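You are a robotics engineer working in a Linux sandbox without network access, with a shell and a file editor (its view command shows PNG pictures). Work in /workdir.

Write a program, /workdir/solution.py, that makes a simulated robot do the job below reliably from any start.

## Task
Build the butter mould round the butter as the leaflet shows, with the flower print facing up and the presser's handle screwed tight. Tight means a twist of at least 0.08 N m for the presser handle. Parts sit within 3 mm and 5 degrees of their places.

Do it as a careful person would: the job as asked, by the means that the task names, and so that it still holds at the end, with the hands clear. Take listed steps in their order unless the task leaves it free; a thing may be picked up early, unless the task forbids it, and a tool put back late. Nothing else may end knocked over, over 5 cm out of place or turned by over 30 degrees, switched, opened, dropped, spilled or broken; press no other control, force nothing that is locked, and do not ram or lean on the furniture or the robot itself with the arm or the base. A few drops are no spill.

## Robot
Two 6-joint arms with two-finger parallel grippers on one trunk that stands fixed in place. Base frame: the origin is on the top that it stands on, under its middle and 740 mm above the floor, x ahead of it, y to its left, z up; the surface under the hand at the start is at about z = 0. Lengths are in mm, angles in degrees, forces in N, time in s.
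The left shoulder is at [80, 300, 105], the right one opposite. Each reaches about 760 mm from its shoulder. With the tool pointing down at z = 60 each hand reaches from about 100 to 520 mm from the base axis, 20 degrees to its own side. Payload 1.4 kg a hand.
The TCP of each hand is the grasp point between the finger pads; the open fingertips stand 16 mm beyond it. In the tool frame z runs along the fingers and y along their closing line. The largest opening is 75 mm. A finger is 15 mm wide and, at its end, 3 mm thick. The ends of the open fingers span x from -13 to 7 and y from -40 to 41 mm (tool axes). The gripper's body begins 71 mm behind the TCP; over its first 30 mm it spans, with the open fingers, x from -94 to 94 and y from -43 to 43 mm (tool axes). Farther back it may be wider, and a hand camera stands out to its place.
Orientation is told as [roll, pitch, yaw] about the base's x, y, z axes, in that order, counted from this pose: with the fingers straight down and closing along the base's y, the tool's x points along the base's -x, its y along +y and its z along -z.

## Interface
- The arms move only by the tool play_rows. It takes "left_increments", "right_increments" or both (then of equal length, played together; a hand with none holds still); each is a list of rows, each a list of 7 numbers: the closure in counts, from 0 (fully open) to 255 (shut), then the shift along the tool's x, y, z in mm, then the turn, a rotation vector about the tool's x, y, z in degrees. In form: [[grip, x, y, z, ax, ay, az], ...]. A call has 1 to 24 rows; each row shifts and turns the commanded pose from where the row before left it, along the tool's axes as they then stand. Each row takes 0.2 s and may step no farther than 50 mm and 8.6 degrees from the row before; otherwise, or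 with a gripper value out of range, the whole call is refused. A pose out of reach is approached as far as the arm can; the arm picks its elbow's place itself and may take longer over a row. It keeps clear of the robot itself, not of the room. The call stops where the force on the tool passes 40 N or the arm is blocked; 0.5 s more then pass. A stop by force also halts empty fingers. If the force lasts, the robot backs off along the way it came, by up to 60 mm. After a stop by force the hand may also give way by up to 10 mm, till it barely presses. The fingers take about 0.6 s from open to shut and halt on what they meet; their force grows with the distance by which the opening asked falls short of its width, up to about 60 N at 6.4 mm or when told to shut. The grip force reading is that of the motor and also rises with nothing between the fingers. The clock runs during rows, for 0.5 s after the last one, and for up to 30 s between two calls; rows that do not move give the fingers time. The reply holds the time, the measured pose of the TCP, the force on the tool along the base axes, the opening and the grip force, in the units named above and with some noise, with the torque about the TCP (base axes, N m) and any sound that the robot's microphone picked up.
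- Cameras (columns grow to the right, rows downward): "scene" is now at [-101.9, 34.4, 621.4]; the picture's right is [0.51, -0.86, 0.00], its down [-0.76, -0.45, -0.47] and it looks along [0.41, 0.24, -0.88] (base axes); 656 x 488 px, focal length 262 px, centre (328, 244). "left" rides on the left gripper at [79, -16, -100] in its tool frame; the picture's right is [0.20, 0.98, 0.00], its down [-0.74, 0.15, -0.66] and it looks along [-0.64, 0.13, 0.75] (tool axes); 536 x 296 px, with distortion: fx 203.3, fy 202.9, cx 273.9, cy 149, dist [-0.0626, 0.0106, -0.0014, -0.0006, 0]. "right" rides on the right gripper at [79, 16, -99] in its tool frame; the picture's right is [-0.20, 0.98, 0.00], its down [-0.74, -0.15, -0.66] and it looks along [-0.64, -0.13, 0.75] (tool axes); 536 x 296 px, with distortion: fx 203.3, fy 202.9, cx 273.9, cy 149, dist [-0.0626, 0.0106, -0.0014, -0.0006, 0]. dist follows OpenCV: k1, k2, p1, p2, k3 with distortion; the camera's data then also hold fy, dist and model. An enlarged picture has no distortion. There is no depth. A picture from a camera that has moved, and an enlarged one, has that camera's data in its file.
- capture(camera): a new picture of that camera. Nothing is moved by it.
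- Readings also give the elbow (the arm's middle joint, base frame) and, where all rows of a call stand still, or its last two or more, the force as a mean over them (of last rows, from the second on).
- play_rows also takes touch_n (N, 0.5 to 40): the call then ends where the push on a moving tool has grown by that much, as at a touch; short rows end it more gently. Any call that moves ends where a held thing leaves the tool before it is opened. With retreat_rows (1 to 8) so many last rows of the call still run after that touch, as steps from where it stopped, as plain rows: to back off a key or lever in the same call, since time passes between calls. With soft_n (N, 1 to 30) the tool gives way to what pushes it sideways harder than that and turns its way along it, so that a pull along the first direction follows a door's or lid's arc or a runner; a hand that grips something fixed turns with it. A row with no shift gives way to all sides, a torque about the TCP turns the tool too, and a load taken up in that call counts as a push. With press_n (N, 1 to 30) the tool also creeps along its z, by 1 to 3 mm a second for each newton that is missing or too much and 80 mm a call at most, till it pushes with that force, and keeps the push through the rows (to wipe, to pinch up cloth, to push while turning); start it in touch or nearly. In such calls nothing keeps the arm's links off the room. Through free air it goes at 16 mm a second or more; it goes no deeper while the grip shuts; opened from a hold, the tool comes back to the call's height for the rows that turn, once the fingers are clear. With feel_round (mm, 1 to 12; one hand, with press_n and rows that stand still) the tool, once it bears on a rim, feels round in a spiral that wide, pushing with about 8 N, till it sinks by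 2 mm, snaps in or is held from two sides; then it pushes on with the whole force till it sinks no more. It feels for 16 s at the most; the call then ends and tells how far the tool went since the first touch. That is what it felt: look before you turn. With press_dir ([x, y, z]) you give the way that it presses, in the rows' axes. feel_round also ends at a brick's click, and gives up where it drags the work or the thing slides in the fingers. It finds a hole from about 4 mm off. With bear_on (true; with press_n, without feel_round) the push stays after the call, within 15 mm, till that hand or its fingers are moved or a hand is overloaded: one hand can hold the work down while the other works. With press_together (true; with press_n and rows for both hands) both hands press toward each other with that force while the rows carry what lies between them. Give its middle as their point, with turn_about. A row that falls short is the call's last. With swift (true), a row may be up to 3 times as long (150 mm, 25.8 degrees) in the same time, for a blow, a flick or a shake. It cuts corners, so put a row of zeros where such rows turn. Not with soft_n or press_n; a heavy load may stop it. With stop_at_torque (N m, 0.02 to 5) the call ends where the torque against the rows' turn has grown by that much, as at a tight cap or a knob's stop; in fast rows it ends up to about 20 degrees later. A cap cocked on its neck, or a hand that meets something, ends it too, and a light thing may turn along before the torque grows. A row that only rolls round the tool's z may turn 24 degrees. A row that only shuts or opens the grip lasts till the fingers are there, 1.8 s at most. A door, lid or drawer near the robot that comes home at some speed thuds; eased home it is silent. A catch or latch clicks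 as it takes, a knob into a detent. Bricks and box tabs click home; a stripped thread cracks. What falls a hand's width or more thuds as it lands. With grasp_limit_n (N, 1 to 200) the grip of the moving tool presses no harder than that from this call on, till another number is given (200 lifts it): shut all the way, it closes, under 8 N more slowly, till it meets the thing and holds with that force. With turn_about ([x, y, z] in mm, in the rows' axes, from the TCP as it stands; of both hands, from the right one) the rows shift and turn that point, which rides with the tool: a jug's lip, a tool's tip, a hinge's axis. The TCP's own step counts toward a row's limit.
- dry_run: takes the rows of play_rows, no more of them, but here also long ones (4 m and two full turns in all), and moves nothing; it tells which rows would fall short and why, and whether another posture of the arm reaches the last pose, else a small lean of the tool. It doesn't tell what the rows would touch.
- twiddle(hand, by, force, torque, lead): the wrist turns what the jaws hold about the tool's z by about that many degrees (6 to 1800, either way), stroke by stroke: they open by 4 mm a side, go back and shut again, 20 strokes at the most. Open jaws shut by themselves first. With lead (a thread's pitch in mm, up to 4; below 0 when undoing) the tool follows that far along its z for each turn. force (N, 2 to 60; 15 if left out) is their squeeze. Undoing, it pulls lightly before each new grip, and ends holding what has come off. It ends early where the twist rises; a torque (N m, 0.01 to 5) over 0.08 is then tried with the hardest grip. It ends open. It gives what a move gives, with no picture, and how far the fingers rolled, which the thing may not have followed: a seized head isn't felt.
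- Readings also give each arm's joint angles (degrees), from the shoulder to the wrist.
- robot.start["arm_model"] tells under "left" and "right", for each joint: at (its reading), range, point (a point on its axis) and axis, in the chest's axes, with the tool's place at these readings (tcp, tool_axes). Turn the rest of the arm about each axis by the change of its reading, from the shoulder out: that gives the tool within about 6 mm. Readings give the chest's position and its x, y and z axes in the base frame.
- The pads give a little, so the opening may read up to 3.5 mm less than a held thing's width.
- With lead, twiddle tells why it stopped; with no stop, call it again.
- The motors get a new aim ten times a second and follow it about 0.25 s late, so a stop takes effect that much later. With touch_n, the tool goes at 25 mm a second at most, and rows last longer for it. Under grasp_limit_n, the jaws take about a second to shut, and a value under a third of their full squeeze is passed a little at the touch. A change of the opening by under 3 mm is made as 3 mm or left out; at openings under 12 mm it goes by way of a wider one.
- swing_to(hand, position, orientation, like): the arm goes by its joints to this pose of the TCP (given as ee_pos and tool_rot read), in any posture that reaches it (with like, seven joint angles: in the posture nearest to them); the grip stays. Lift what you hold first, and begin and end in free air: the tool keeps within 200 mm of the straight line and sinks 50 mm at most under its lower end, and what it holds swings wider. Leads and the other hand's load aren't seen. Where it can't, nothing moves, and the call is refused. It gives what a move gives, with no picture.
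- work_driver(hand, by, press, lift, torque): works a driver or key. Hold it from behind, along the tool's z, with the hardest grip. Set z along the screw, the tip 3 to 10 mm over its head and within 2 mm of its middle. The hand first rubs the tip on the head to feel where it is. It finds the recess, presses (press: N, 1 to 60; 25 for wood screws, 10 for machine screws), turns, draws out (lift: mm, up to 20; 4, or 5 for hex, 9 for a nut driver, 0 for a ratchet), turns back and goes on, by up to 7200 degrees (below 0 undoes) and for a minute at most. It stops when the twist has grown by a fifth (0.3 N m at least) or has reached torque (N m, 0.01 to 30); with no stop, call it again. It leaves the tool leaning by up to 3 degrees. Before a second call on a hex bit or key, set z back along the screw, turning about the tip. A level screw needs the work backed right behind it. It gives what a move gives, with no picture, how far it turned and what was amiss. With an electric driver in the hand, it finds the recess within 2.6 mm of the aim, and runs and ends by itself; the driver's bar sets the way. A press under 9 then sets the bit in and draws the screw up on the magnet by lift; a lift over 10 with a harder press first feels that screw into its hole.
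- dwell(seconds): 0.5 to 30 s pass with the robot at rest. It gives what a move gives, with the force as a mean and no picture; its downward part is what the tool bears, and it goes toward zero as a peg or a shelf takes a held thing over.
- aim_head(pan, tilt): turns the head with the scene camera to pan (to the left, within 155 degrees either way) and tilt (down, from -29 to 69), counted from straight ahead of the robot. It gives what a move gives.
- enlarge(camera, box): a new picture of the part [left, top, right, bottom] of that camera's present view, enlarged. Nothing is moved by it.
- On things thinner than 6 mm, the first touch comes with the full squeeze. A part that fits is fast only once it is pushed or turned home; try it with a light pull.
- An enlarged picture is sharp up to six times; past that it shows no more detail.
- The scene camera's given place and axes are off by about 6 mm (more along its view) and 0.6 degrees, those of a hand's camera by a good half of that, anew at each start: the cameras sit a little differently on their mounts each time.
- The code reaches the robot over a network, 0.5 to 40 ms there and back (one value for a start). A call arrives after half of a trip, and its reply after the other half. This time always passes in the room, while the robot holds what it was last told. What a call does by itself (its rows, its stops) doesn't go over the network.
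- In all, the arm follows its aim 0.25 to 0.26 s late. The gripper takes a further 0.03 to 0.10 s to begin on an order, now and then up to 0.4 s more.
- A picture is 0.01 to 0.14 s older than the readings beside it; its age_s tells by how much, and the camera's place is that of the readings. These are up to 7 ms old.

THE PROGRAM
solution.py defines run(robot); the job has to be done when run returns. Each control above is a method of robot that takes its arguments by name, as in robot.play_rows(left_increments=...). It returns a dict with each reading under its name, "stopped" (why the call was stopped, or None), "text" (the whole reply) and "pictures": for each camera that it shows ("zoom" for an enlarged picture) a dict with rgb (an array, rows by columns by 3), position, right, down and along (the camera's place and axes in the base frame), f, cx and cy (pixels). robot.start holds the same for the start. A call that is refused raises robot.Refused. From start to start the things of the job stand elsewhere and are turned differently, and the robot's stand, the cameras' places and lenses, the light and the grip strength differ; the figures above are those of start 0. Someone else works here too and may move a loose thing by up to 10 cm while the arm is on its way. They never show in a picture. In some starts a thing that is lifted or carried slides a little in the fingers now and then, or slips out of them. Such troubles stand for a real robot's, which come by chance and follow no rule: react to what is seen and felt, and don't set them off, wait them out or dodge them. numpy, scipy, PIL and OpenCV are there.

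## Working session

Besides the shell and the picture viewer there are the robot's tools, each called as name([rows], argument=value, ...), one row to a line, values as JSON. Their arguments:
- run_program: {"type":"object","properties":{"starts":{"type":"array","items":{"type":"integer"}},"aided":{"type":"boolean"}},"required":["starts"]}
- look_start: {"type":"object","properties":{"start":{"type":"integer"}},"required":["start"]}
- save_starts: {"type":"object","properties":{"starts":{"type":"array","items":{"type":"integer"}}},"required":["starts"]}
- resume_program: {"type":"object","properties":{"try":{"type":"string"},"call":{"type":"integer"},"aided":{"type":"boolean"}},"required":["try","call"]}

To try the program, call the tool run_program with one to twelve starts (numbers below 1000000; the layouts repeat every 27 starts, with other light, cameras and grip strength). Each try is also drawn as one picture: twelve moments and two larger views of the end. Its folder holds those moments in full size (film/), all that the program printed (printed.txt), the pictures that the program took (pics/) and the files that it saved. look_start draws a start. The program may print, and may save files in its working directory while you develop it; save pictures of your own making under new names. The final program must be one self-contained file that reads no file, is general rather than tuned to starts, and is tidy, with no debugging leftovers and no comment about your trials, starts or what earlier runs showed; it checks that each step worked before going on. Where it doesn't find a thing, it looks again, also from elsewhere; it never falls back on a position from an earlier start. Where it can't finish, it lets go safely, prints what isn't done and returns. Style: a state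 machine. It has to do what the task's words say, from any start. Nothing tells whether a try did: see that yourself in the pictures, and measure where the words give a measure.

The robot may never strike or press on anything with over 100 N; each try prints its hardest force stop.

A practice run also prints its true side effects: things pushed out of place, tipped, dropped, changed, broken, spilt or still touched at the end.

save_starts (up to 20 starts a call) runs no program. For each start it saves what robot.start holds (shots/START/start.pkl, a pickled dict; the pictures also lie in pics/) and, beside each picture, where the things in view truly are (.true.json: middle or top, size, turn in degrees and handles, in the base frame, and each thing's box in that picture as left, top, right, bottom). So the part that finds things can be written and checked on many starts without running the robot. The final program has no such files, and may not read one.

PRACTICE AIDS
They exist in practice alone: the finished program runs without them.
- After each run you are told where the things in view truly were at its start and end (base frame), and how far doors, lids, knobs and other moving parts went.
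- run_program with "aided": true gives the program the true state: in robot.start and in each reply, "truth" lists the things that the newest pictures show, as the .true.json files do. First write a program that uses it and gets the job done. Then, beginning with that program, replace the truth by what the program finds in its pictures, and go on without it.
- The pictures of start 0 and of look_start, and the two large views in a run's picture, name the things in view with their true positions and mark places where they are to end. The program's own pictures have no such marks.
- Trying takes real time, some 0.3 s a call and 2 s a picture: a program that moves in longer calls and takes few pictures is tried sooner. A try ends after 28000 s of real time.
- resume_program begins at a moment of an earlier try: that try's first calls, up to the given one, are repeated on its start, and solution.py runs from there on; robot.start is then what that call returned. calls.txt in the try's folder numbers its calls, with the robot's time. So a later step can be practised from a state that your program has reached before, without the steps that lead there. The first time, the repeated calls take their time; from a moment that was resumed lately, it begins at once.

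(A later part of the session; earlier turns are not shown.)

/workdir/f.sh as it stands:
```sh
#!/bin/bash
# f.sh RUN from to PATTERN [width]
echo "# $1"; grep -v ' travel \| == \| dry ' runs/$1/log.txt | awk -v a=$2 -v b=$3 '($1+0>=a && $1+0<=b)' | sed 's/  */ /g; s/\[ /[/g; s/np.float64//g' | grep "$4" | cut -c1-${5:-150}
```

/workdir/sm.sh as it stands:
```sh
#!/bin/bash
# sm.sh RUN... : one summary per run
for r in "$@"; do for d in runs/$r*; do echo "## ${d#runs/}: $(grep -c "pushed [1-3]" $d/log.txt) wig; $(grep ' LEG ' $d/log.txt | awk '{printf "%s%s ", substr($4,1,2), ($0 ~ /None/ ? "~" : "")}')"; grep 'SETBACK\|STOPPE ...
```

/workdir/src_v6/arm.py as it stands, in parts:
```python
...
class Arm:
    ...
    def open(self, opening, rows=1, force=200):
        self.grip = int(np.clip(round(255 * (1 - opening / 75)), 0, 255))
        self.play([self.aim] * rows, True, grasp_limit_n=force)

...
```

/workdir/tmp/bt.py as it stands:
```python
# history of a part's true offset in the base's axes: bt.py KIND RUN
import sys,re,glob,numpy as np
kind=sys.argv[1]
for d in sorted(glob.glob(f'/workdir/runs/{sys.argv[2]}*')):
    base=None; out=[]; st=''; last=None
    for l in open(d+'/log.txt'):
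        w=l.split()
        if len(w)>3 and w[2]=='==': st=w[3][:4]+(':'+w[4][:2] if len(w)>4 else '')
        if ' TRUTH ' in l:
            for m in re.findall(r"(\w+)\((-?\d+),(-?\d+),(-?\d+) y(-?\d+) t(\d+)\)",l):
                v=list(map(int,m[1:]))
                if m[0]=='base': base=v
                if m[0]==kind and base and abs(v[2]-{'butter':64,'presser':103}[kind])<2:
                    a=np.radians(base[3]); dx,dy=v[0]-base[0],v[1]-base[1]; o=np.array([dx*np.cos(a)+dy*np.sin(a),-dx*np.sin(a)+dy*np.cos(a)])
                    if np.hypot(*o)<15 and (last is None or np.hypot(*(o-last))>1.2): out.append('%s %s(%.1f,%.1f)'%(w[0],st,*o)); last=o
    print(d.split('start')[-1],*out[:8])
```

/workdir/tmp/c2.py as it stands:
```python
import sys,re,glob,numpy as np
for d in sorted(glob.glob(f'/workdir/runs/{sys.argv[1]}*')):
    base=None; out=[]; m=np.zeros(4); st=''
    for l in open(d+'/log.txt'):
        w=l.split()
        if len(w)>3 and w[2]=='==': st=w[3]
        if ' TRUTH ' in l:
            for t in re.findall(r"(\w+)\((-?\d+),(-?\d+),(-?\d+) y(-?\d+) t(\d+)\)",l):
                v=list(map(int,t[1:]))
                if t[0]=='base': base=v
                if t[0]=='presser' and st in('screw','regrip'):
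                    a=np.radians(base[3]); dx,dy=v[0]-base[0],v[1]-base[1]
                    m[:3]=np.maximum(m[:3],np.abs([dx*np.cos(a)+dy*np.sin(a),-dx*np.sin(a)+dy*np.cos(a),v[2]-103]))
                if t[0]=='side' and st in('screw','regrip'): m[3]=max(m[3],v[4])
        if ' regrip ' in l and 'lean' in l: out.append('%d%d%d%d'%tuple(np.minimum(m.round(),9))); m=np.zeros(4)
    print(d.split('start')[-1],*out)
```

run_program(starts=[136,137,140,141,142,144,145,146,147,148,149,151], aided=true)

```text
start 136: the program ran to its end; ended at 987 s after 835 calls; force stops 0; side effects: none; picture: runs/041_start136/film.png
truly, at the start (base frame, mm): butter mould base middle [309.0, 75.0, 18.0], turned -98.0 degrees; flower print plate middle [182.0, -327.0, 6.0], turned -25.0 degrees; chilled butter block middle [238.0, -162.0, 28.0], turned -111.0 degrees; grooved side board middle [416.0, 346.0, 46.0], turned -99.0 degrees; end board middle [318.0, 314.0, 42.0], turned -9.0 degrees; clamping yoke middle [345.0, 550.0, 21.0], turned -129.0 degrees; grooved side board middle [371.0, 353.0, 46.0], turned -99.0 degrees; end board middle [333.0, 406.0, 42.0], turned -9.0 degrees; clamping yoke middle [517.0, 483.0, 21.0], turned -102.0 degrees; presser plate middle [115.0, 10.0, 15.0], turned 73.0 degrees; presser handle middle [396.0, -113.0, 17.0], turned 37.0 degrees; milk setting bowl middle [444.0, -456.0, 42.0], turned -105.0 degrees; butter saucer middle [238.0, -162.0, 6.0], turned -111.0 degrees; leaflet middle [586.0, -85.0, 133.0], turned -101.0 degrees; board rack middle [371.0, 353.0, 11.0], turned -99.0 degrees
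truly, at the end (base frame, mm): butter mould base middle [309.0, 75.0, 18.0], turned -98.0 degrees; chilled butter block middle [310.0, 75.0, 64.0], turned -98.0 degrees; grooved side board middle [342.0, 70.0, 58.0], turned -98.0 degrees; end board middle [302.0, 13.0, 62.0], turned -98.0 degrees; clamping yoke middle [321.0, 157.0, 87.0], turned -98.0 degrees; grooved side board middle [277.0, 79.0, 58.0], turned 82.0 degrees; end board middle [317.0, 136.0, 62.0], turned -98.0 degrees; clamping yoke middle [298.0, -7.0, 87.0], turned -98.0 degrees; presser plate middle [310.0, 76.0, 103.0], turned 80.0 degrees; presser handle middle [310.0, 76.0, 130.0], turned 154.0 degrees
The mould is built and its handle is tight.

start 137: the program ran to its end; ended at 877 s after 727 calls; force stops 0; side effects: none; picture: runs/041_start137/film.png
truly, at the start (base frame, mm): butter mould base middle [401.0, 66.0, 18.0], turned -155.0 degrees; flower print plate middle [137.0, -109.0, 6.0], turned 170.0 degrees; chilled butter block middle [338.0, -191.0, 28.0], turned -82.0 degrees; grooved side board middle [368.0, 398.0, 46.0], turned -93.0 degrees; end board middle [274.0, 355.0, 42.0], turned -3.0 degrees; clamping yoke middle [453.0, 494.0, 21.0], turned -172.0 degrees; grooved side board middle [322.0, 400.0, 46.0], turned -93.0 degrees; end board middle [278.0, 449.0, 42.0], turned -3.0 degrees; clamping yoke middle [364.0, 561.0, 21.0], turned 37.0 degrees; presser plate middle [208.0, -382.0, 15.0], turned -151.0 degrees; presser handle middle [374.0, -370.0, 17.0], turned -23.0 degrees; butter saucer middle [338.0, -191.0, 6.0], turned -82.0 degrees; board rack middle [322.0, 400.0, 11.0], turned -93.0 degrees; milk setting bowl middle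 [592.0, -390.0, 42.0], turned -92.0 degrees; cream crock middle [642.0, 559.0, 97.0], turned -92.0 degrees
truly, at the end (base frame, mm): butter mould base middle [401.0, 66.0, 18.0], turned -155.0 degrees; flower print plate middle [402.0, 66.0, 34.0], turned -156.0 degrees; chilled butter block middle [404.0, 68.0, 64.0], turned 24.0 degrees; grooved side board middle [414.0, 37.0, 58.0], turned -156.0 degrees; end board middle [458.0, 91.0, 62.0], turned -156.0 degrees; clamping yoke middle [477.0, 101.0, 87.0], turned 24.0 degrees; grooved side board middle [388.0, 96.0, 58.0], turned 24.0 degrees; end board middle [345.0, 41.0, 62.0], turned -156.0 degrees; clamping yoke middle [326.0, 32.0, 87.0], turned -156.0 degrees; presser plate middle [402.0, 67.0, 103.0], turned -157.0 degrees; presser handle middle [402.0, 67.0, 130.0], turned 7.0 degrees
The mould is built and its handle is tight.

start 140: the program ran to its end; ended at 935 s after 771 calls; force stops 0; side effects: none; picture: runs/041_start140/film.png
truly, at the start (base frame, mm): butter mould base middle [335.0, -59.0, 18.0], turned -2.0 degrees; flower print plate middle [182.0, -191.0, 6.0], turned -172.0 degrees; chilled butter block middle [438.0, -198.0, 24.0], turned -33.0 degrees; grooved side board middle [275.0, 170.0, 46.0], turned -99.0 degrees; end board middle [177.0, 138.0, 42.0], turned -9.0 degrees; clamping yoke middle [416.0, 333.0, 21.0], turned -83.0 degrees; grooved side board middle [229.0, 177.0, 46.0], turned -99.0 degrees; end board middle [191.0, 231.0, 42.0], turned -9.0 degrees; clamping yoke middle [386.0, 213.0, 21.0], turned -170.0 degrees; presser plate middle [263.0, -444.0, 15.0], turned -2.0 degrees; presser handle middle [409.0, -402.0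, 17.0], turned 73.0 degrees; butter saucer middle [367.0, -286.0, 6.0], turned -85.0 degrees; board rack middle [229.0, 177.0, 11.0], turned -99.0 degrees; cream crock middle [604.0, 412.0, 97.0], turned -89.0 degrees; leaflet middle [616.0, -154.0, 133.0], turned -92.0 degrees; milk setting bowl middle [611.0, -538.0, 42.0], turned -89.0 degrees
truly, at the end (base frame, mm): butter mould base middle [335.0, -59.0, 18.0], turned -2.0 degrees; chilled butter block middle [333.0, -59.0, 64.0], turned -2.0 degrees; grooved side board middle [335.0, -27.0, 58.0], turned -2.0 degrees; end board middle [272.0, -58.0, 62.0], turned -2.0 degrees; clamping yoke middle [251.0, -56.0, 87.0], turned 178.0 degrees; grooved side board middle [333.0, -91.0, 58.0], turned 178.0 degrees; end board middle [396.0, -61.0, 62.0], turned -2.0 degrees; clamping yoke middle [418.0, -62.0, 87.0], turned 178.0 degrees; presser plate middle [333.0, -59.0, 103.0], turned -4.0 degrees; presser handle middle [333.0, -59.0, 130.0], turned -108.0 degrees
The mould is built and its handle is tight.

start 141: the program ran to its end; ended at 1055 s after 894 calls; force stops 0; side effects: none; picture: runs/041_start141/film.png
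truly, at the start (base frame, mm): butter mould base middle [391.0, 300.0, 18.0], turned -12.0 degrees; flower print plate middle [31.0, 143.0, 6.0], turned -149.0 degrees; chilled butter block middle [180.0, 218.0, 24.0], turned -60.0 degrees; grooved side board middle [363.0, 528.0, 46.0], turned -125.0 degrees; end board middle [261.0, 542.0, 42.0], turned -35.0 degrees; clamping yoke middle [140.0, 638.0, 21.0], turned -6.0 degrees; grooved side board middle [325.0, 554.0, 46.0], turned -125.0 degrees; end board middle [315.0, 619.0, 42.0], turned -35.0 degrees; clamping yoke middle [308.0, 703.0, 21.0], turned -108.0 degrees; presser plate middle [181.0, -155.0, 15.0], turned 21.0 degrees; presser handle middle [403.0, 104.0, 17.0], turned 97.0 degrees; milk setting bowl middle [501.0, -244.0, 42.0], turned -96.0 degrees; leaflet middle [646.0, 222.0, 133.0], turned -93.0 degrees; board rack middle [325.0, 554.0, 11.0], turned -125.0 degrees; butter saucer middle [280.0, 9.0, 6.0], turned -96.0 degrees
truly, at the end (base frame, mm): butter mould base middle [391.0, 300.0, 18.0], turned -12.0 degrees; chilled butter block middle [391.0, 300.0, 64.0], turned -13.0 degrees; grooved side board middle [398.0, 332.0, 58.0], turned -12.0 degrees; end board middle [331.0, 314.0, 62.0], turned -12.0 degrees; clamping yoke middle [310.0, 318.0, 87.0], turned -12.0 degrees; grooved side board middle [384.0, 268.0, 58.0], turned 168.0 degrees; end board middle [451.0, 287.0, 62.0], turned -12.0 degrees; clamping yoke middle [472.0, 282.0, 87.0], turned -12.0 degrees; presser plate middle [391.0, 300.0, 103.0], turned 166.0 degrees; presser handle middle [391.0, 300.0, 130.0], turned 30.0 degrees
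The mould is built and its handle is tight.

start 142: the program ran to its end; ended at 944 s after 803 calls; force stops 0; side effects: none; picture: runs/041_start142/film.png
truly, at the start (base frame, mm): butter mould base middle [356.0, -161.0, 18.0], turned 18.0 degrees; chilled butter block middle [456.0, -327.0, 24.0], turned -91.0 degrees; grooved side board middle [389.0, 65.0, 46.0], turned -104.0 degrees; end board middle [288.0, 42.0, 42.0], turned -14.0 degrees; clamping yoke middle [234.0, 316.0, 21.0], turned -160.0 degrees; grooved side board middle [344.0, 76.0, 46.0], turned -104.0 degrees; end board middle [312.0, 133.0, 42.0], turned -14.0 degrees; clamping yoke middle [165.0, 47.0, 21.0], turned 177.0 degrees; presser plate middle [157.0, -606.0, 15.0], turned 134.0 degrees; presser handle middle [370.0, -656.0, 17.0], turned -20.0 degrees; butter saucer middle [356.0, -454.0, 6.0], turned -85.0 degrees; cream crock middle [551.0, 285.0, 97.0], turned -85.0 degrees; board rack middle [344.0, 76.0, 11.0], turned -104.0 degrees; leaflet middle [634.0, -133.0, 133.0], turned -89.0 degrees; milk setting bowl middle [620.0, -663.0, 42.0], turned -85.0 degrees
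truly, at the end (base frame, mm): butter mould base middle [356.0, -161.0, 18.0], turned 18.0 degrees; chilled butter block middle [356.0, -162.0, 64.0], turned 19.0 degrees; grooved side board middle [346.0, -130.0, 58.0], turned 18.0 degrees; end board middle [297.0, -180.0, 62.0], turned 17.0 degrees; clamping yoke middle [435.0, -136.0, 87.0], turned -162.0 degrees; grooved side board middle [365.0, -192.0, 58.0], turned -163.0 degrees; end board middle [414.0, -142.0, 62.0], turned 18.0 degrees; clamping yoke middle [276.0, -186.0, 87.0], turned -162.0 degrees; presser plate middle [354.0, -161.0, 103.0], turned -164.0 degrees; presser handle middle [354.0, -161.0, 130.0], turned -164.0 degrees
The mould is built and its handle is tight.

start 144: the program ran to its end; ended at 992 s after 787 calls; force stops 0; side effects: none; picture: runs/041_start144/film.png
truly, at the start (base frame, mm): butter mould base middle [420.0, -217.0, 18.0], turned -89.0 degrees; flower print plate middle [280.0, -700.0, 6.0], turned 57.0 degrees; chilled butter block middle [233.0, -198.0, 24.0], turned -69.0 degrees; grooved side board middle [200.0, 59.0, 46.0], turned -52.0 degrees; end board middle [156.0, -35.0, 42.0], turned 38.0 degrees; clamping yoke middle [418.0, 142.0, 21.0], turned -174.0 degrees; grooved side board middle [163.0, 31.0, 46.0], turned -52.0 degrees; end board middle [98.0, 40.0, 42.0], turned 38.0 degrees; clamping yoke middle [316.0, 124.0, 21.0], turned -6.0 degrees; presser plate middle [177.0, -556.0, 15.0], turned -69.0 degrees; presser handle middle [390.0, -689.0, 17.0], turned 26.0 degrees; butter saucer middle [346.0, -479.0, 6.0], turned -87.0 degrees; leaflet middle [649.0, -256.0, 133.0], turned -98.0 degrees; cream crock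 middle [567.0, 253.0, 97.0], turned -87.0 degrees; board rack middle [163.0, 31.0, 11.0], turned -52.0 degrees
truly, at the end (base frame, mm): butter mould base middle [420.0, -217.0, 18.0], turned -89.0 degrees; grooved side board middle [453.0, -216.0, 58.0], turned -89.0 degrees; end board middle [419.0, -155.0, 62.0], turned -89.0 degrees; clamping yoke middle [419.0, -134.0, 87.0], turned 91.0 degrees; grooved side board middle [388.0, -217.0, 58.0], turned 91.0 degrees; end board middle [421.0, -278.0, 62.0], turned -89.0 degrees; clamping yoke middle [422.0, -299.0, 87.0], turned -89.0 degrees; presser plate middle [421.0, -215.0, 103.0], turned -91.0 degrees; presser handle middle [421.0, -215.0, 130.0], turned 48.0 degrees
The mould is built and its handle is tight.

start 145: the program ran to its end; ended at 922 s after 773 calls; force stops 0; side effects: none; picture: runs/041_start145/film.png
truly, at the start (base frame, mm): butter mould base middle [301.0, -212.0, 18.0], turned 178.0 degrees; flower print plate middle [79.0, -611.0, 6.0], turned -68.0 degrees; chilled butter block middle [243.0, -376.0, 24.0], turned -156.0 degrees; grooved side board middle [370.0, 47.0, 46.0], turned -68.0 degrees; end board middle [302.0, -31.0, 42.0], turned 22.0 degrees; clamping yoke middle [292.0, 244.0, 21.0], turned -88.0 degrees; grooved side board middle [327.0, 30.0, 46.0], turned -68.0 degrees; end board middle [267.0, 56.0, 42.0], turned 22.0 degrees; clamping yoke middle [164.0, -77.0, 21.0], turned -134.0 degrees; presser plate middle [237.0, -694.0, 15.0], turned -92.0 degrees; presser handle middle [206.0, -542.0, 17.0], turned 12.0 degrees; leaflet middle [610.0, -365.0, 133.0], turned -91.0 degrees; butter saucer middle [335.0, -520.0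, 6.0], turned -89.0 degrees; board rack middle [327.0, 30.0, 11.0], turned -68.0 degrees; cream crock middle [584.0, 203.0, 97.0], turned -89.0 degrees
truly, at the end (base frame, mm): butter mould base middle [301.0, -212.0, 18.0], turned 178.0 degrees; chilled butter block middle [300.0, -212.0, 64.0], turned 179.0 degrees; grooved side board middle [303.0, -180.0, 58.0], turned -3.0 degrees; end board middle [363.0, -214.0, 62.0], turned -3.0 degrees; clamping yoke middle [218.0, -208.0, 87.0], turned 177.0 degrees; grooved side board middle [300.0, -244.0, 58.0], turned 177.0 degrees; end board middle [239.0, -209.0, 62.0], turned -3.0 degrees; clamping yoke middle [384.0, -216.0, 87.0], turned -3.0 degrees; presser plate middle [300.0, -212.0, 103.0], turned -4.0 degrees; presser handle middle [300.0, -212.0, 130.0], turned -169.0 degrees
The mould is built and its handle is tight.

start 146: the program ran to its end; ended at 591 s after 489 calls; force stops 0; side effects: none; picture: runs/041_start146/film.png
truly, at the start (base frame, mm): butter mould base middle [297.0, -202.0, 18.0], turned 17.0 degrees; flower print plate middle [91.0, -433.0, 6.0], turned -4.0 degrees; chilled butter block middle [359.0, -631.0, 24.0], turned -25.0 degrees; grooved side board middle [389.0, 41.0, 46.0], turned -126.0 degrees; end board middle [287.0, 57.0, 42.0], turned -36.0 degrees; clamping yoke middle [146.0, 116.0, 21.0], turned 27.0 degrees; grooved side board middle [352.0, 68.0, 46.0], turned -126.0 degrees; end board middle [342.0, 133.0, 42.0], turned -36.0 degrees; clamping yoke middle [408.0, 260.0, 21.0], turned 163.0 degrees; presser plate middle [230.0, -718.0, 15.0], turned 106.0 degrees; presser handle middle [446.0, -436.0, 17.0], turned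 177.0 degrees; leaflet middle [583.0, -301.0, 133.0], turned -89.0 degrees; butter saucer middle [347.0, -460.0, 6.0], turned -90.0 degrees; cream crock middle [604.0, 260.0, 97.0], turned -90.0 degrees; board rack middle [352.0, 68.0, 11.0], turned -126.0 degrees; milk setting bowl middle [591.0, -690.0, 42.0], turned -90.0 degrees
truly, at the end (base frame, mm): butter mould base middle [297.0, -202.0, 18.0], turned 17.0 degrees; flower print plate middle [91.0, -433.0, 6.0], turned -4.0 degrees; chilled butter block middle [359.0, -631.0, 24.0], turned -25.0 degrees; grooved side board middle [389.0, 41.0, 46.0], turned -126.0 degrees; end board middle [287.0, 57.0, 42.0], turned -36.0 degrees; clamping yoke middle [146.0, 116.0, 21.0], turned 27.0 degrees; grooved side board middle [352.0, 68.0, 46.0], turned -126.0 degrees; end board middle [342.0, 133.0, 42.0], turned -36.0 degrees; clamping yoke middle [408.0, 260.0, 21.0], turned 163.0 degrees; presser plate middle [230.0, -718.0, 15.0], turned 106.0 degrees; presser handle middle [446.0, -436.0, 17.0], turned 177.0 degrees
Not done: plate, butter, side A, side B, end A, end B, yoke A, yoke B, presser, handle (a part is nowhere in sight).

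start 147: the program ran to its end; ended at 426 s after 379 calls; force stops 0; side effects: none; picture: runs/041_start147/film.png
truly, at the start (base frame, mm): butter mould base middle [394.0, 231.0, 18.0], turned -7.0 degrees; flower print plate middle [180.0, 46.0, 6.0], turned 39.0 degrees; chilled butter block middle [411.0, 69.0, 24.0], turned -1.0 degrees; grooved side board middle [359.0, 425.0, 46.0], turned -111.0 degrees; end board middle [256.0, 414.0, 42.0], turned -21.0 degrees; clamping yoke middle [105.0, 547.0, 21.0], turned -92.0 degrees; grooved side board middle [316.0, 442.0, 46.0], turned -111.0 degrees; end board middle [289.0, 502.0, 42.0], turned -21.0 degrees; clamping yoke middle [140.0, 446.0, 21.0], turned -5.0 degrees; presser plate middle [155.0, -186.0, 15.0], turned 118.0 degrees; presser handle middle [274.0, -268.0, 17.0], turned -138.0 degrees; milk setting bowl middle [582.0, -293.0, 42.0], turned -92.0 degrees; board rack middle [316.0, 442.0, 11.0], turned -111.0 degrees; butter saucer middle [345.0, -55.0, 6.0], turned -92.0 degrees; cream crock middle [624.0, 656.0, 97.0], turned -92.0 degrees
truly, at the end (base frame, mm): butter mould base middle [394.0, 231.0, 18.0], turned -7.0 degrees; chilled butter block middle [393.0, 231.0, 64.0], turned -7.0 degrees; grooved side board middle [397.0, 263.0, 58.0], turned -7.0 degrees; end board middle [333.0, 239.0, 62.0], turned 173.0 degrees; clamping yoke middle [105.0, 547.0, 21.0], turned -92.0 degrees; grooved side board middle [390.0, 200.0, 58.0], turned 173.0 degrees; end board middle [210.0, -49.0, 34.0], turned -150.0 degrees; clamping yoke middle [140.0, 446.0, 21.0], turned -5.0 degrees; presser plate middle [155.0, -186.0, 15.0], turned 118.0 degrees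; presser handle middle [274.0, -268.0, 17.0], turned -138.0 degrees
Not done: end B, yoke A, yoke B, presser, handle (the right arm fell short).

start 148: the program ran to its end; ended at 1146 s after 882 calls; force stops 0; side effects: none; picture: runs/041_start148/film.png
truly, at the start (base frame, mm): butter mould base middle [441.0, -189.0, 18.0], turned 176.0 degrees; flower print plate middle [163.0, -484.0, 6.0], turned -93.0 degrees; chilled butter block middle [339.0, -558.0, 24.0], turned -69.0 degrees; grooved side board middle [288.0, 6.0, 46.0], turned -88.0 degrees; end board middle [198.0, -45.0, 42.0], turned 2.0 degrees; clamping yoke middle [385.0, 126.0, 21.0], turned -122.0 degrees; grooved side board middle [242.0, 4.0, 46.0], turned -88.0 degrees; end board middle [194.0, 49.0, 42.0], turned 2.0 degrees; clamping yoke middle [436.0, -4.0, 21.0], turned -127.0 degrees; presser plate middle [462.0, -694.0, 15.0], turned -171.0 degrees; presser handle middle [289.0, -388.0, 17.0], turned -32.0 degrees; cream crock middle [517.0, 284.0, 97.0], turned -76.0 degrees; butter saucer middle [443.0, -477.0, 6.0], turned -76.0 degrees; board rack middle [242.0, 4.0, 11.0], turned -88.0 degrees; leaflet middle [706.0, -142.0, 133.0], turned -75.0 degrees
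truly, at the end (base frame, mm): butter mould base middle [442.0, -189.0, 18.0], turned 175.0 degrees; chilled butter block middle [443.0, -192.0, 64.0], turned -5.0 degrees; grooved side board middle [444.0, -157.0, 58.0], turned -5.0 degrees; end board middle [503.0, -194.0, 62.0], turned -5.0 degrees; clamping yoke middle [525.0, -196.0, 87.0], turned -5.0 degrees; grooved side board middle [439.0, -221.0, 58.0], turned 175.0 degrees; end board middle [380.0, -184.0, 62.0], turned -5.0 degrees; clamping yoke middle [358.0, -182.0, 87.0], turned -5.0 degrees; presser plate middle [440.0, -189.0, 103.0], turned 173.0 degrees; presser handle middle [440.0, -189.0, 130.0], turned 180.0 degrees
The mould is built and its handle is tight.

start 149: the program ran to its end; ended at 937 s after 777 calls; force stops 0; side effects: none; picture: runs/041_start149/film.png
truly, at the start (base frame, mm): butter mould base middle [437.0, -196.0, 18.0], turned -98.0 degrees; flower print plate middle [155.0, -169.0, 6.0], turned 27.0 degrees; chilled butter block middle [129.0, -476.0, 24.0], turned 40.0 degrees; grooved side board middle [343.0, 79.0, 46.0], turned -86.0 degrees; end board middle [254.0, 26.0, 42.0], turned 4.0 degrees; clamping yoke middle [166.0, 204.0, 21.0], turned 170.0 degrees; grooved side board middle [297.0, 76.0, 46.0], turned -86.0 degrees; end board middle [248.0, 119.0, 42.0], turned 4.0 degrees; clamping yoke middle [261.0, 307.0, 21.0], turned -121.0 degrees; presser plate middle [200.0, -672.0, 15.0], turned -131.0 degrees; presser handle middle [312.0, -591.0, 17.0], turned -149.0 degrees; butter saucer middle [342.0, -439.0, 6.0], turned -90.0 degrees; cream crock middle [598.0, 280.0, 97.0], turned -90.0 degrees; board rack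 middle [297.0, 76.0, 11.0], turned -86.0 degrees; leaflet middle [656.0, -126.0, 133.0], turned -92.0 degrees; milk setting bowl middle [587.0, -670.0, 42.0], turned -90.0 degrees
truly, at the end (base frame, mm): butter mould base middle [437.0, -196.0, 18.0], turned -98.0 degrees; grooved side board middle [405.0, -191.0, 58.0], turned 81.0 degrees; end board middle [428.0, -257.0, 62.0], turned -98.0 degrees; clamping yoke middle [424.0, -278.0, 87.0], turned 82.0 degrees; grooved side board middle [469.0, -201.0, 58.0], turned -99.0 degrees; end board middle [445.0, -135.0, 62.0], turned -98.0 degrees; clamping yoke middle [449.0, -114.0, 87.0], turned 81.0 degrees; presser plate middle [437.0, -195.0, 103.0], turned 80.0 degrees; presser handle middle [437.0, -195.0, 130.0], turned 64.0 degrees
The mould is built and its handle is tight.

start 151: the program ran to its end; ended at 959 s after 807 calls; force stops 0; side effects: none; picture: runs/041_start151/film.png
truly, at the start (base frame, mm): butter mould base middle [295.0, 129.0, 18.0], turned 154.0 degrees; flower print plate middle [199.0, -36.0, 6.0], turned -69.0 degrees; chilled butter block middle [405.0, -117.0, 28.0], turned 66.0 degrees; grooved side board middle [468.0, 354.0, 46.0], turned -104.0 degrees; end board middle [368.0, 330.0, 42.0], turned -14.0 degrees; clamping yoke middle [173.0, 460.0, 21.0], turned 141.0 degrees; grooved side board middle [424.0, 365.0, 46.0], turned -104.0 degrees; end board middle [390.0, 421.0, 42.0], turned -14.0 degrees; clamping yoke middle [418.0, 595.0, 21.0], turned -99.0 degrees; presser plate middle [225.0, -253.0, 15.0], turned 173.0 degrees; presser handle middle [341.0, -241.0, 17.0], turned -11.0 degrees; milk setting bowl middle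 [507.0, -406.0, 42.0], turned -103.0 degrees; butter saucer middle [412.0, -108.0, 6.0], turned -129.0 degrees; board rack middle [424.0, 365.0, 11.0], turned -104.0 degrees; leaflet middle [657.0, -20.0, 133.0], turned -102.0 degrees
truly, at the end (base frame, mm): butter mould base middle [295.0, 129.0, 18.0], turned 154.0 degrees; flower print plate middle [296.0, 129.0, 34.0], turned -26.0 degrees; chilled butter block middle [296.0, 128.0, 64.0], turned 153.0 degrees; grooved side board middle [310.0, 157.0, 58.0], turned -27.0 degrees; end board middle [351.0, 101.0, 62.0], turned 153.0 degrees; clamping yoke middle [369.0, 91.0, 87.0], turned 153.0 degrees; grooved side board middle [281.0, 100.0, 58.0], turned 153.0 degrees; end board middle [240.0, 156.0, 62.0], turned 153.0 degrees; clamping yoke middle [221.0, 166.0, 87.0], turned 153.0 degrees; presser plate middle [295.0, 129.0, 103.0], turned -28.0 degrees; presser handle middle [295.0, 129.0, 130.0], turned 107.0 degrees
The mould is built and its handle is tight.
```

```bash
cd /workdir; N=7 ./sm.sh 041; python3 tmp/bt.py butter 041; python3 tmp/c2.py 041
```

```text
## 041_start136: 0 wig; pl~ pl~ pl bu si si si en en yo yo pr ha~ ha~ ha 
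32 SETBACK the plate is not under the hand
## 041_start137: 1 wig; pl pl bu si si en en yo yo pr pr ha~ ha 
## 041_start140: 1 wig; pl pl bu si si si en en yo yo pr ha~ ha~ ha 
## 041_start141: 0 wig; pl pl~ pl~ pl bu~ bu si si~ si en en yo yo pr pr ha~ ha~ ha 
166 STOPPED play_rows stopped in row 3 (left hand): the held thing left the tool; the commanded pose is now the measured one
529 SETBACK the presser has been moved
## 041_start142: 1 wig; pl pl bu si si~ si en en en yo yo pr ha~ ha~ ha 
## 041_start144: 1 wig; pl pl bu si si en en yo yo pr ha~ ha~ ha~ ha 
## 041_start145: 0 wig; pl pl bu si si en en yo yo yo pr ha~ ha~ ha 
## 041_start146: 0 wig; 
52 SETBACK a part is nowhere in sight
## 041_start147: 0 wig; pl pl bu si si~ si en en en~ en en 
249 STOPPED play_rows stopped in row 4 (left hand): the held thing left the tool; the commanded pose is now the measured one
249 SETBACK the left arm stopped: stopped in row 4 (left hand): the held thing left the tool; the commanded pose is now the measur
371 STOPPED reach , approached as far as the arm can: row 15 (row 15: joint 6 at its end (1 is at the shoulder); short by 6.0 mm a
371 SETBACK the right arm fell short
372 STOPPED reach , approached as far as the arm can: row 4 (row 4: joint 4, 6 at its end (1 is at the shoulder); short by 9.0 mm 
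372 SETBACK the right arm fell short
373 STOPPED reach , approached as far as the arm can: row 3 (row 3: joint 4, 6 at its end (1 is at the shoulder); short by 9.0 mm 
## 041_start148: 4 wig; pl pl bu si si si si en en yo yo yo~ yo pr ha~ ha 
236 SETBACK the side 1 does not go in
450 SETBACK the yoke 2 is gone
## 041_start149: 0 wig; pl pl bu si si en en yo yo~ yo~ yo pr ha~ ha 
## 041_start151: 0 wig; pl pl bu si si en en yo yo pr~ pr~ pr ha~ ha~ ha 
136 115 line:bu(0.3,-2.0) 125 line:bu(1.1,-0.9) 131 rele:bu(-0.1,1.0)
137 90 line:bu(-0.0,-0.0) 179 push:si(0.5,-1.3) 231 rele:en(-3.6,-0.5)
140 107 rele:bu(-2.0,-0.1)
141 175 line:bu(-2.0,-0.4) 184 line:bu(-1.2,0.8) 190 rele:bu(0.2,-1.0)
142 103 line:bu(-0.3,-1.0) 107 rele:bu(-1.0,0.3) 224 line:si(-0.3,-1.0)
144 92 line:bu(0.0,1.0) 93 line:bu(-0.0,-1.0) 255 rele:en(-3.0,0.1)
145 128 rele:bu(1.0,0.0)
146
147 98 line:bu(-1.0,-0.1)
148 104 line:bu(2.1,-1.9) 115 rele:bu(0.1,-2.0) 188 line:si(-1.1,1.9) 255 line:si(-0.2,3.0)
149 90 line:bu(-0.0,-0.0)
151 90 line:bu(0.9,0.4) 92 line:bu(2.2,-0.0) 98 line:bu(-0.5,-1.3) 108 line:bu(1.3,-0.5) 109 line:bu(0.9,-1.8) 114 rele:bu(-1.3,0.5)
136 2211 1211 2111 2111 2111 2101 2221 2101
137 1111 1111 1201 1101 1241 2201 2201 2112
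140 2111 2010 3121 3211 3220 3111 3212 2112
141 0010 1111 2212 1202 1211 2302 2212 2202
142 1111 2111 2210 2210 2211 2310 2321 2201
144 1111 1111 2201 2201 2101 2211 2201 2111
145 2111 2202 2202 2212 1211 2212 2201 1211
146
147
148 1110 1111 1111 2201 2101 2101 3111 2111
149 2101 2102 2112 2212 2100 2112 2211 1111
151 2111 2112 2222 2212 2122 2212 1211 2201
```

```bash
cd /workdir; ./f.sh 041_start137 195 234 "LEG\|pushed\|watch \[\|relaxed\|opened\|TRUTH\|ERR w" 170 | tail -14; ./f.sh 041_start144 220 258 "LEG\|pushed\|watch \[\|relaxed\|opened\|TRUTH\|ERR w" 170 | tail -10; grep -h "LEG end" runs/041_start137/log.txt runs/041_start144/log.txt
```

```text
 217 232 watch [-0.31 0.74 74.68 -0.15 0.16 -0.04] in hand [-0.14 -0.01 0.04 -0.13 -0.57 0.23]
 218 235 TRUTH end(345,41,132 y-156 t0)
 219 236 TRUTH end(346,41,135 y-156 t1)
 223 237 ERR watch end [-0.6 -0.18 0.3 ] tilt 0.34 1
 223 237 watch [0.34 -0.27 73.3 -0.22 0.29 -0.11] in hand [-0.11 -0.03 -0.12 -0.14 -0.52 0.23]
 224 240 TRUTH end(345,41,123 y-156 t0)
 224 240 pushed 0 [0.69 0.04 61.43 0.27 -0.13 0.08] [3.2, -3.1, 2.4]
 225 243 TRUTH end(346,41,62 y-156 t0)
 228 243 ERR watch end [-0.78 0.28 0.8 ] tilt 0.33 0
 228 243 watch [1.09 0.23 0.8 0.3 -0.12 -0.01] in hand [-0.04 -0.02 -0.15 -0.15 -0.65 0.23]
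 229 246 TRUTH end(345,41,62 y-156 t0)
 229 246 relaxed [-0.31 -0. -0.28]
 231 248 TRUTH plate(402,66,34 y-156 t0) butter(404,68,64 y24 t0)
 231 248 opened [-0.32 0.35 -0.28] 14.70
 248 277 TRUTH end(423,-278,120 y-88 t0)
 248 277 pushed 0 [-0.54 0.05 58.63 -0.15 -0.08 -0.28] [3.9, 0.0, 0.7]
 249 279 TRUTH end(423,-279,64 y-88 t1)
 252 279 ERR watch end [0.49 0.93 -0.05] tilt 1.10 1
 252 279 watch [-1.25 0.29 1.96 -0.14 1.02 0.27] in hand [-0.88 0.06 -1.68 0.58 -1.11 -0.14]
 253 284 TRUTH end(422,-279,64 y-88 t1)
 253 284 relaxed [0.27 -0.16 -0.7 ]
 254 285 TRUTH end(423,-279,64 y-88 t1)
 255 287 TRUTH butter(420,-214,64 y91 t0) end(422,-278,62 y-88 t0)
 255 287 opened [0.15 0.79 -0.61] 15.00
 194   200 LEG end 1 left end B lean 20.00 [-3.42  0.   78.76] 0.44 [347.88  39.89  27.75] 11.40
 240   254 LEG end 2 left end A lean 25.00 [-4.23  0.   78.75] 0.71 [459.    90.88  27.83] 11.40
 214   231 LEG end 1 right end B lean 20.00 [-3.42  0.   78.76] 0.36 [ 433.7  -282.17   27.79] 11.40
 264   294 LEG end 2 right end A lean 20.00 [-3.42  0.   78.76] 0.40 [ 431.51 -159.54   27.96] 11.40
```

```bash
cd /workdir; ./f.sh 041_start148 168 260 "LEG\|pushed\|watch \[\|relaxed\|opened\|TRUTH\|ERR w\|fk" 150 | sed 's/ in hand.*//' | awk '$1<=200 || $1>=236'; ./f.sh 041_start148 105 126 "CHECK\|ERR c" 150
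```

```text
# 041_start148
 171 187 LEG side 1 left side B lean 40.00 [-81.43 0. 72.43] 1.01 [442.54 -150.3 19.87] 12
 180 197 TRUTH side(287,6,46 y-87 t0)
 181 199 TRUTH side(284,10,58 y-87 t1) end(195,-45,42 y3 t0) end(191,49,42 y3 t0) board rack(239,4,11 y-87 t0)
 182 204 TRUTH side(388,-134,90 y-5 t2)
 183 205 TRUTH side(387,-133,85 y-5 t2)
 187 205 ERR watch side [0.46 0.76 0.06] tilt 2.01 2
 187 205 watch [-59.07 20.28 27.08 1.42 1.27 -0.61]
 188 212 TRUTH butter(442,-191,64 y-5 t0) side(441,-161,78 y-5 t1) side(439,-221,58 y175 t0)
 188 212 fk [-0.6 -2.44 20.28 -0.72 -0.13 -0.21] [0.32 0.57 -1.15 -1.08 0.12 0.32]
 189 213 TRUTH side(443,-161,79 y-5 t1)
 189 213 fk [1.5 -2.39 19.69 -0.56 -0.64 -0.01] [0.42 0.89 0.54 -0.61 0.95 0.3 ]
 190 214 fk [1.43 -2.57 19.31 -0.56 -0.52 -0.2 ] [0.43 1.15 0.37 1.08 0. 0.09]
 193 214 ERR watch side [0.3 0.33 -0.68] tilt 0.77 1
 193 214 watch [0.15 -4.69 20.33 -0.65 -0.6 -0.24]
 194 221 TRUTH side(443,-160,79 y-5 t1)
 194 221 fk [0.52 -3.37 21.5 -1.1 -0.81 -0.14] [0.59 -0.26 0.27 -0.34 -0.11 0.16]
 195 222 TRUTH side(443,-160,78 y-5 t1)
 195 222 fk [0.19 -3.6 20.32 -0.95 -0.51 -0.1 ] [0.64 1.44 -0.23 0.77 -0.02 0.26]
 196 224 fk [0.44 -3.89 20.34 -1.03 -0.59 -0.16] [0.71 1.85 1.11 -0.59 -0.01 0.23]
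 199 224 ERR watch side [0.37 0.5 0.2 ] tilt 1.03 1
 199 224 watch [-0.05 -4.1 20.21 -1.01 -0.52 -0.28]
 200 230 TRUTH side(443,-160,79 y-5 t1)
 200 230 fk [0.55 -3.31 20.28 -1.21 -0.8 0.07] [0.81 2.65 0.33 0.12 0.79 -0.08]
 236 295 ERR watch side [-0.05 -0.17 0.03] tilt 3.49 4
 236 295 watch [10.08 -3.38 23.11 -1.8 -3.13 0.72]
 237 302 TRUTH side(447,-149,71 y-4 t3)
 237 302 LEG side 1 left side B lean 39.68 [-82.13 0.12 71.6 ] 3.02 [442.73 -150.52 19.85] 12
 238 304 TRUTH side(395,-133,92 y-5 t1)
 240 306 TRUTH side(445,-155,69 y-4 t1)
 243 306 ERR watch side [-0.94 0.26 -0.22] tilt 0.78 1
 243 306 watch [1.13 1.96 10.78 0.13 0.66 0.2 ]
 244 309 TRUTH side(444,-150,70 y-5 t1)
 244 309 fk [-2.43 5.23 13.23 0.62 0.37 -0.06] [-0.13 -2.06 0.44 -1.23 1.08 0.49]
 245 310 TRUTH side(441,-147,71 y-4 t1)
 245 310 fk [-5.99 8.99 13.09 1.49 0.84 -0.06] [-0.04 0.69 -0.71 -0.33 1.03 0.04]
 246 312 TRUTH side(446,-156,70 y-4 t0)
 246 312 fk [2.58 2.01 12.3 0.37 0.16 0.35] [0.34 -0.48 0.78 -2.09 0.98 0.08]
 249 312 ERR watch side [-0.38 0.03 -0.2 ] tilt 0.52 0
 249 312 watch [1.9 1.37 11.8 0.31 0.25 0.19]
 250 315 TRUTH side(446,-155,67 y-4 t0)
 250 315 fk [-0.21 0.46 10.55 0.15 0.13 0.06] [-0.13 -2.63 1.4 -2.27 1.06 0.12]
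 253 315 ERR watch side [-0.16 -0.27 -0.44] tilt 0.44 0
 253 315 watch [1.64 2.62 8.56 0.22 0.22 0.2 ]
 254 321 TRUTH side(442,-154,74 y-4 t0)
 254 321 fk [-1.88 3.53 16.54 0.07 0.09 0.14] [-0.16 -1.81 0.4 -1.35 1.04 0.24]
 255 322 TRUTH plate(442,-189,34 y-5 t0) butter(442,-192,64 y-5 t0) side(445,-157,66 y-5 t0)
 255 322 fk [-0.1 0.37 7.17 0.29 -0.12 0.02] [-0.04 0.15 0.12 -1.41 0.77 0.63]
 258 322 ERR watch side [1.05 0.05 0.21] tilt 0.25 0
 258 322 watch [-0.11 0.14 8.21 0.09 -0.27 -0.05]
 259 329 TRUTH side(444,-157,64 y-5 t1)
 259 329 pushed 0 [2.23 1.95 6.99 -0.32 -0.48 0.26] [0.9, -5.3, 0.5]
# 041_start148
 120 123 ERR check butter [-0.2 0.76 -0.02] tilt 0.03 0
 124 126 ERR check butter [-0.19 0.7 -0.01] tilt 0.04 0
 124 126 CHECK butter True [-0.06 -1.24 -0.01 0.15 0.03 0.04]
```

```bash
cd /workdir; grep -v "note\|mishap\|whole" runs/041_start147/log.txt | awk '$1>=358 && $1<=375' | sed 's/  */ /g' | cut -c1-230; ./f.sh 041_start146 0 100 "identify plate\|identify presser\|SETB" 150; cat > tmp/c10.py <<'E'
import sys,re,glob,numpy as np
R=[]
for d in sorted(sum((glob.glob(f'/workdir/runs/{r}*') for r in sys.argv[1:]),[])):
    st='';z=None;sides={};ez=None
    for l in open(d+'/log.txt'):
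        w=l.split()
        if len(w)>3 and w[2]=='==':
            if w[3]=='release' and st=='push' and w[4]=='end': z=ez-62; t0=dict(sides)
            if w[3]=='check' and z is not None: R.append((z,max(t0.values()),max(sides.values()))); z=None
            st=w[3]
        for t in re.findall(r"(\w+)\((-?\d+),(-?\d+),(-?\d+) y(-?\d+) t(\d+)\)",l):
            v=list(map(int,t[1:]))
            if t[0]=='base': b=v
            if t[0]=='end' and st=='push': ez=v[2]
            if t[0]=='side' and np.hypot(v[0]-b[0],v[1]-b[1])<45: a=np.radians(b[3]); sides[-(v[0]-b[0])*np.sin(a)+(v[1]-b[1])*np.cos(a)>0]=v[4]
print(*['%d:%d>%d'%r for r in sorted(R)])
E
python3 tmp/c10.py 040 041 033
```

```text
 360 382 CHECK end 1 True [ 0.47 -0.37 0.02 0.01 -0.01 -0.09]
 360 382 off plate [-0.3 -0.58 0.2 -0.19 0.05 0.11]
 360 382 off butter [ 0.82 0.67 0.14 -0.08 0.02 0.15]
 360 382 off side 2 [ 0.52 0.01 0.01 -0.06 -0. 0. ]
 360 382 off side 1 [-0.53 -0.07 0.09 -0.01 0.05 0. ]
 360 382 off end 2 [-1.13 -0.23 -0.01 -0.07 -0.07 -0.08]
 360 382 == choose end 1
 360 382 LEG end 1 right end B lean 65.00 [-9.06 0. 74.15] 3.16 [454.28 227.22 27.79] 11.40
 360 382 travel left [135. 55. 35. 28. 0. 0.] 4
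 362 393 == true_up end 1
 362 393 travel right [ 59.49 -15. 105. 80. 0. 0. ] 1
 365 403 true_up ['handle'] 0.89 5 3.99 [16.47 26.79 15.83 4.1 -3.65 -0.64]
 365 403 travel right [ 58. -15. 105. 80. 0. 0.] 1
 367 404 true_up ['handle'] 0.90 5 4.05 [16.51 26.22 16.18 4.04 -3.74 -0.57]
 367 404 travel right [ 60. -15. 105. 80. 0. 0.] 1
 369 405 true_up ['handle'] 0.89 5 4.07 [16.55 27.14 16.36 4.13 -3.68 -0.64]
 369 405 == choose end 1
 369 405 LEG end 1 right end B lean 65.00 [-9.06 0. 74.15] 2.76 [454.28 227.22 27.79] 11.40
 369 405 == approach end 1
 370 407 travel right [ 14.49 5.94 107.73 94.71 62.17 -124.63] 1
 371 410 STOPPED reach , approached as far as the arm can: row 15 (row 15: joint 6 at its end (1 is at the shoulder); short by 6.0 mm and 3.0 degrees) right joints allow a t
 371 410 SETBACK the right arm fell short
 371 410 == recover end 1
 372 412 STOPPED reach , approached as far as the arm can: row 4 (row 4: joint 4, 6 at its end (1 is at the shoulder); short by 9.0 mm and 3.0 degrees) right joints allow a 
 372 412 SETBACK the right arm fell short
 372 412 == recover end 1
 373 413 STOPPED reach , approached as far as the arm can: row 3 (row 3: joint 4, 6 at its end (1 is at the shoulder); short by 9.0 mm and 3.0 degrees) right joints allow a 
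 373 413 SETBACK the right arm fell short
 373 413 == recover end 1
 374 414 STOPPED reach , approached as far as the arm can: row 2 (row 2: joint 4, 6 at its end (1 is at the shoulder); short by 6.0 mm and 2.0 degrees) right joints allow a 
 374 414 SETBACK the right arm fell short
 374 414 == recover end 1
 375 415 STOPPED reach , approached as far as the arm can: row 2 (row 2: joint 4, 6 at its end (1 is at the shoulder); short by 4.0 mm and 2.0 degrees) right joints allow a 
 375 415 SETBACK the right arm fell short
 375 415 == recover end 1
# 041_start146
 19 28 identify plate [233. -718.] 0.59 0.48 0.88 1.70 False
 20 28 identify plate [240. -746.] 0.54 0.39 0.89 8.58 False
 21 28 identify plate [226. -690.] 0.49 0.30 0.86 10.30 False
 22 28 identify plate [254. -767.] 0.26 0.08 0.90 4.56 False
 23 28 identify presser [233. -718.] 0.88 0.86 0.88 1.65 True
 52 65 SETBACK a part is nowhere in sight
 70 80 identify plate [40. 474.] 0.29 0.06 1.22 10.06 False
 71 80 identify plate [10. 474.] 0.24 0.20 0.98 9.94 False
 72 80 identify plate [550. 342.] 0.50 0.18 0.46 6.01 False
 73 80 identify plate [58. 456.] 0.13 0.08 0.49 7.74 False
 74 80 identify plate [532. 480.] 0.39 0.18 1.14 0.25 False
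 75 80 identify plate [40. 438.] 0.17 0.15 0.52 3.85 False
 79 88 identify plate [4. 474.] 0.36 0.28 0.59 13.96 False
 80 88 identify plate [532. 480.] 0.41 0.19 1.14 1.19 False
 81 88 identify plate [550. 342.] 0.50 0.17 0.46 5.78 False
 82 88 identify plate [256. 474.] 0.16 0.06 0.42 8.68 False
 83 88 identify plate [574. 366.] 0.61 0.33 0.32 5.19 False
 84 88 identify plate [562. 480.] 0.21 0.16 0.89 6.49 False
 84 88 identify plate [196. 474.] 0.18 0.13 0.52 4.79 False
 88 97 identify plate [22. 474.] 0.44 0.11 0.76 2.23 False
 89 97 identify plate [220. 474.] 0.07 0.05 0.35 1.20 False
 90 97 identify plate [550. 342.] 0.50 0.18 0.46 5.98 False
 91 97 identify plate [4. 456.] 0.39 0.14 0.75 8.31 False
 92 97 identify plate [574. 366.] 0.63 0.22 0.38 10.52 False
 93 97 identify plate [634. 168.] 0.46 0.34 0.15 2.63 False
 93 97 identify plate [232. 474.] 0.19 0.08 0.72 0.98 False
 93 97 identify plate [280. 480.] 0.15 0.17 0.61 0.89 False
 93 97 identify plate [202. 474.] 0.21 0.08 0.83 1.27 False
 93 97 identify plate [250. 456.] 0.17 0.08 0.74 9.42 False
 93 97 identify plate [598. 156.] 0.48 0.55 0.16 0.41 False
 97 107 identify plate [16. 474.] 0.65 0.21 0.54 4.13 False
 98 107 identify plate [172. 438.] 0.10 0.05 0.40 8.54 False
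 99 107 identify plate [-2. 456.] 0.38 0.09 1.05 4.08 False
 100 107 identify plate [196. 474.] 0.04 0.05 0.28 1.37 False
0:0>0 0:0>0 0:0>0 0:0>0 0:0>0 0:0>0 0:0>0 0:0>0 0:0>0 0:0>0 0:0>0 0:1>0 1:0>0 1:0>0 1:0>0 1:0>0 1:0>0 1:0>0 1:0>0 1:0>0 1:0>0 1:0>0 2:0>0 2:0>0 2:0>0 2:0>0 2:0>0 2:0>0 2:0>0 2:0>0 2:0>0 2:0>0 2:0>0 2:0>0 2:0>0 2:0>0 2:0>0 2:0>0 2:0>0 3:0>0 3:0>0 3:0>0 3:0>0 3:0>0 3:0>0 3:0>0 3:1>0 3:11>11 4:0>0 4:0>0 4:0>0 4:0>0 4:0>0 5:0>0 5:0>0 6:0>0 7:0>0 7:0>0 9:4>5 13:15>15
```

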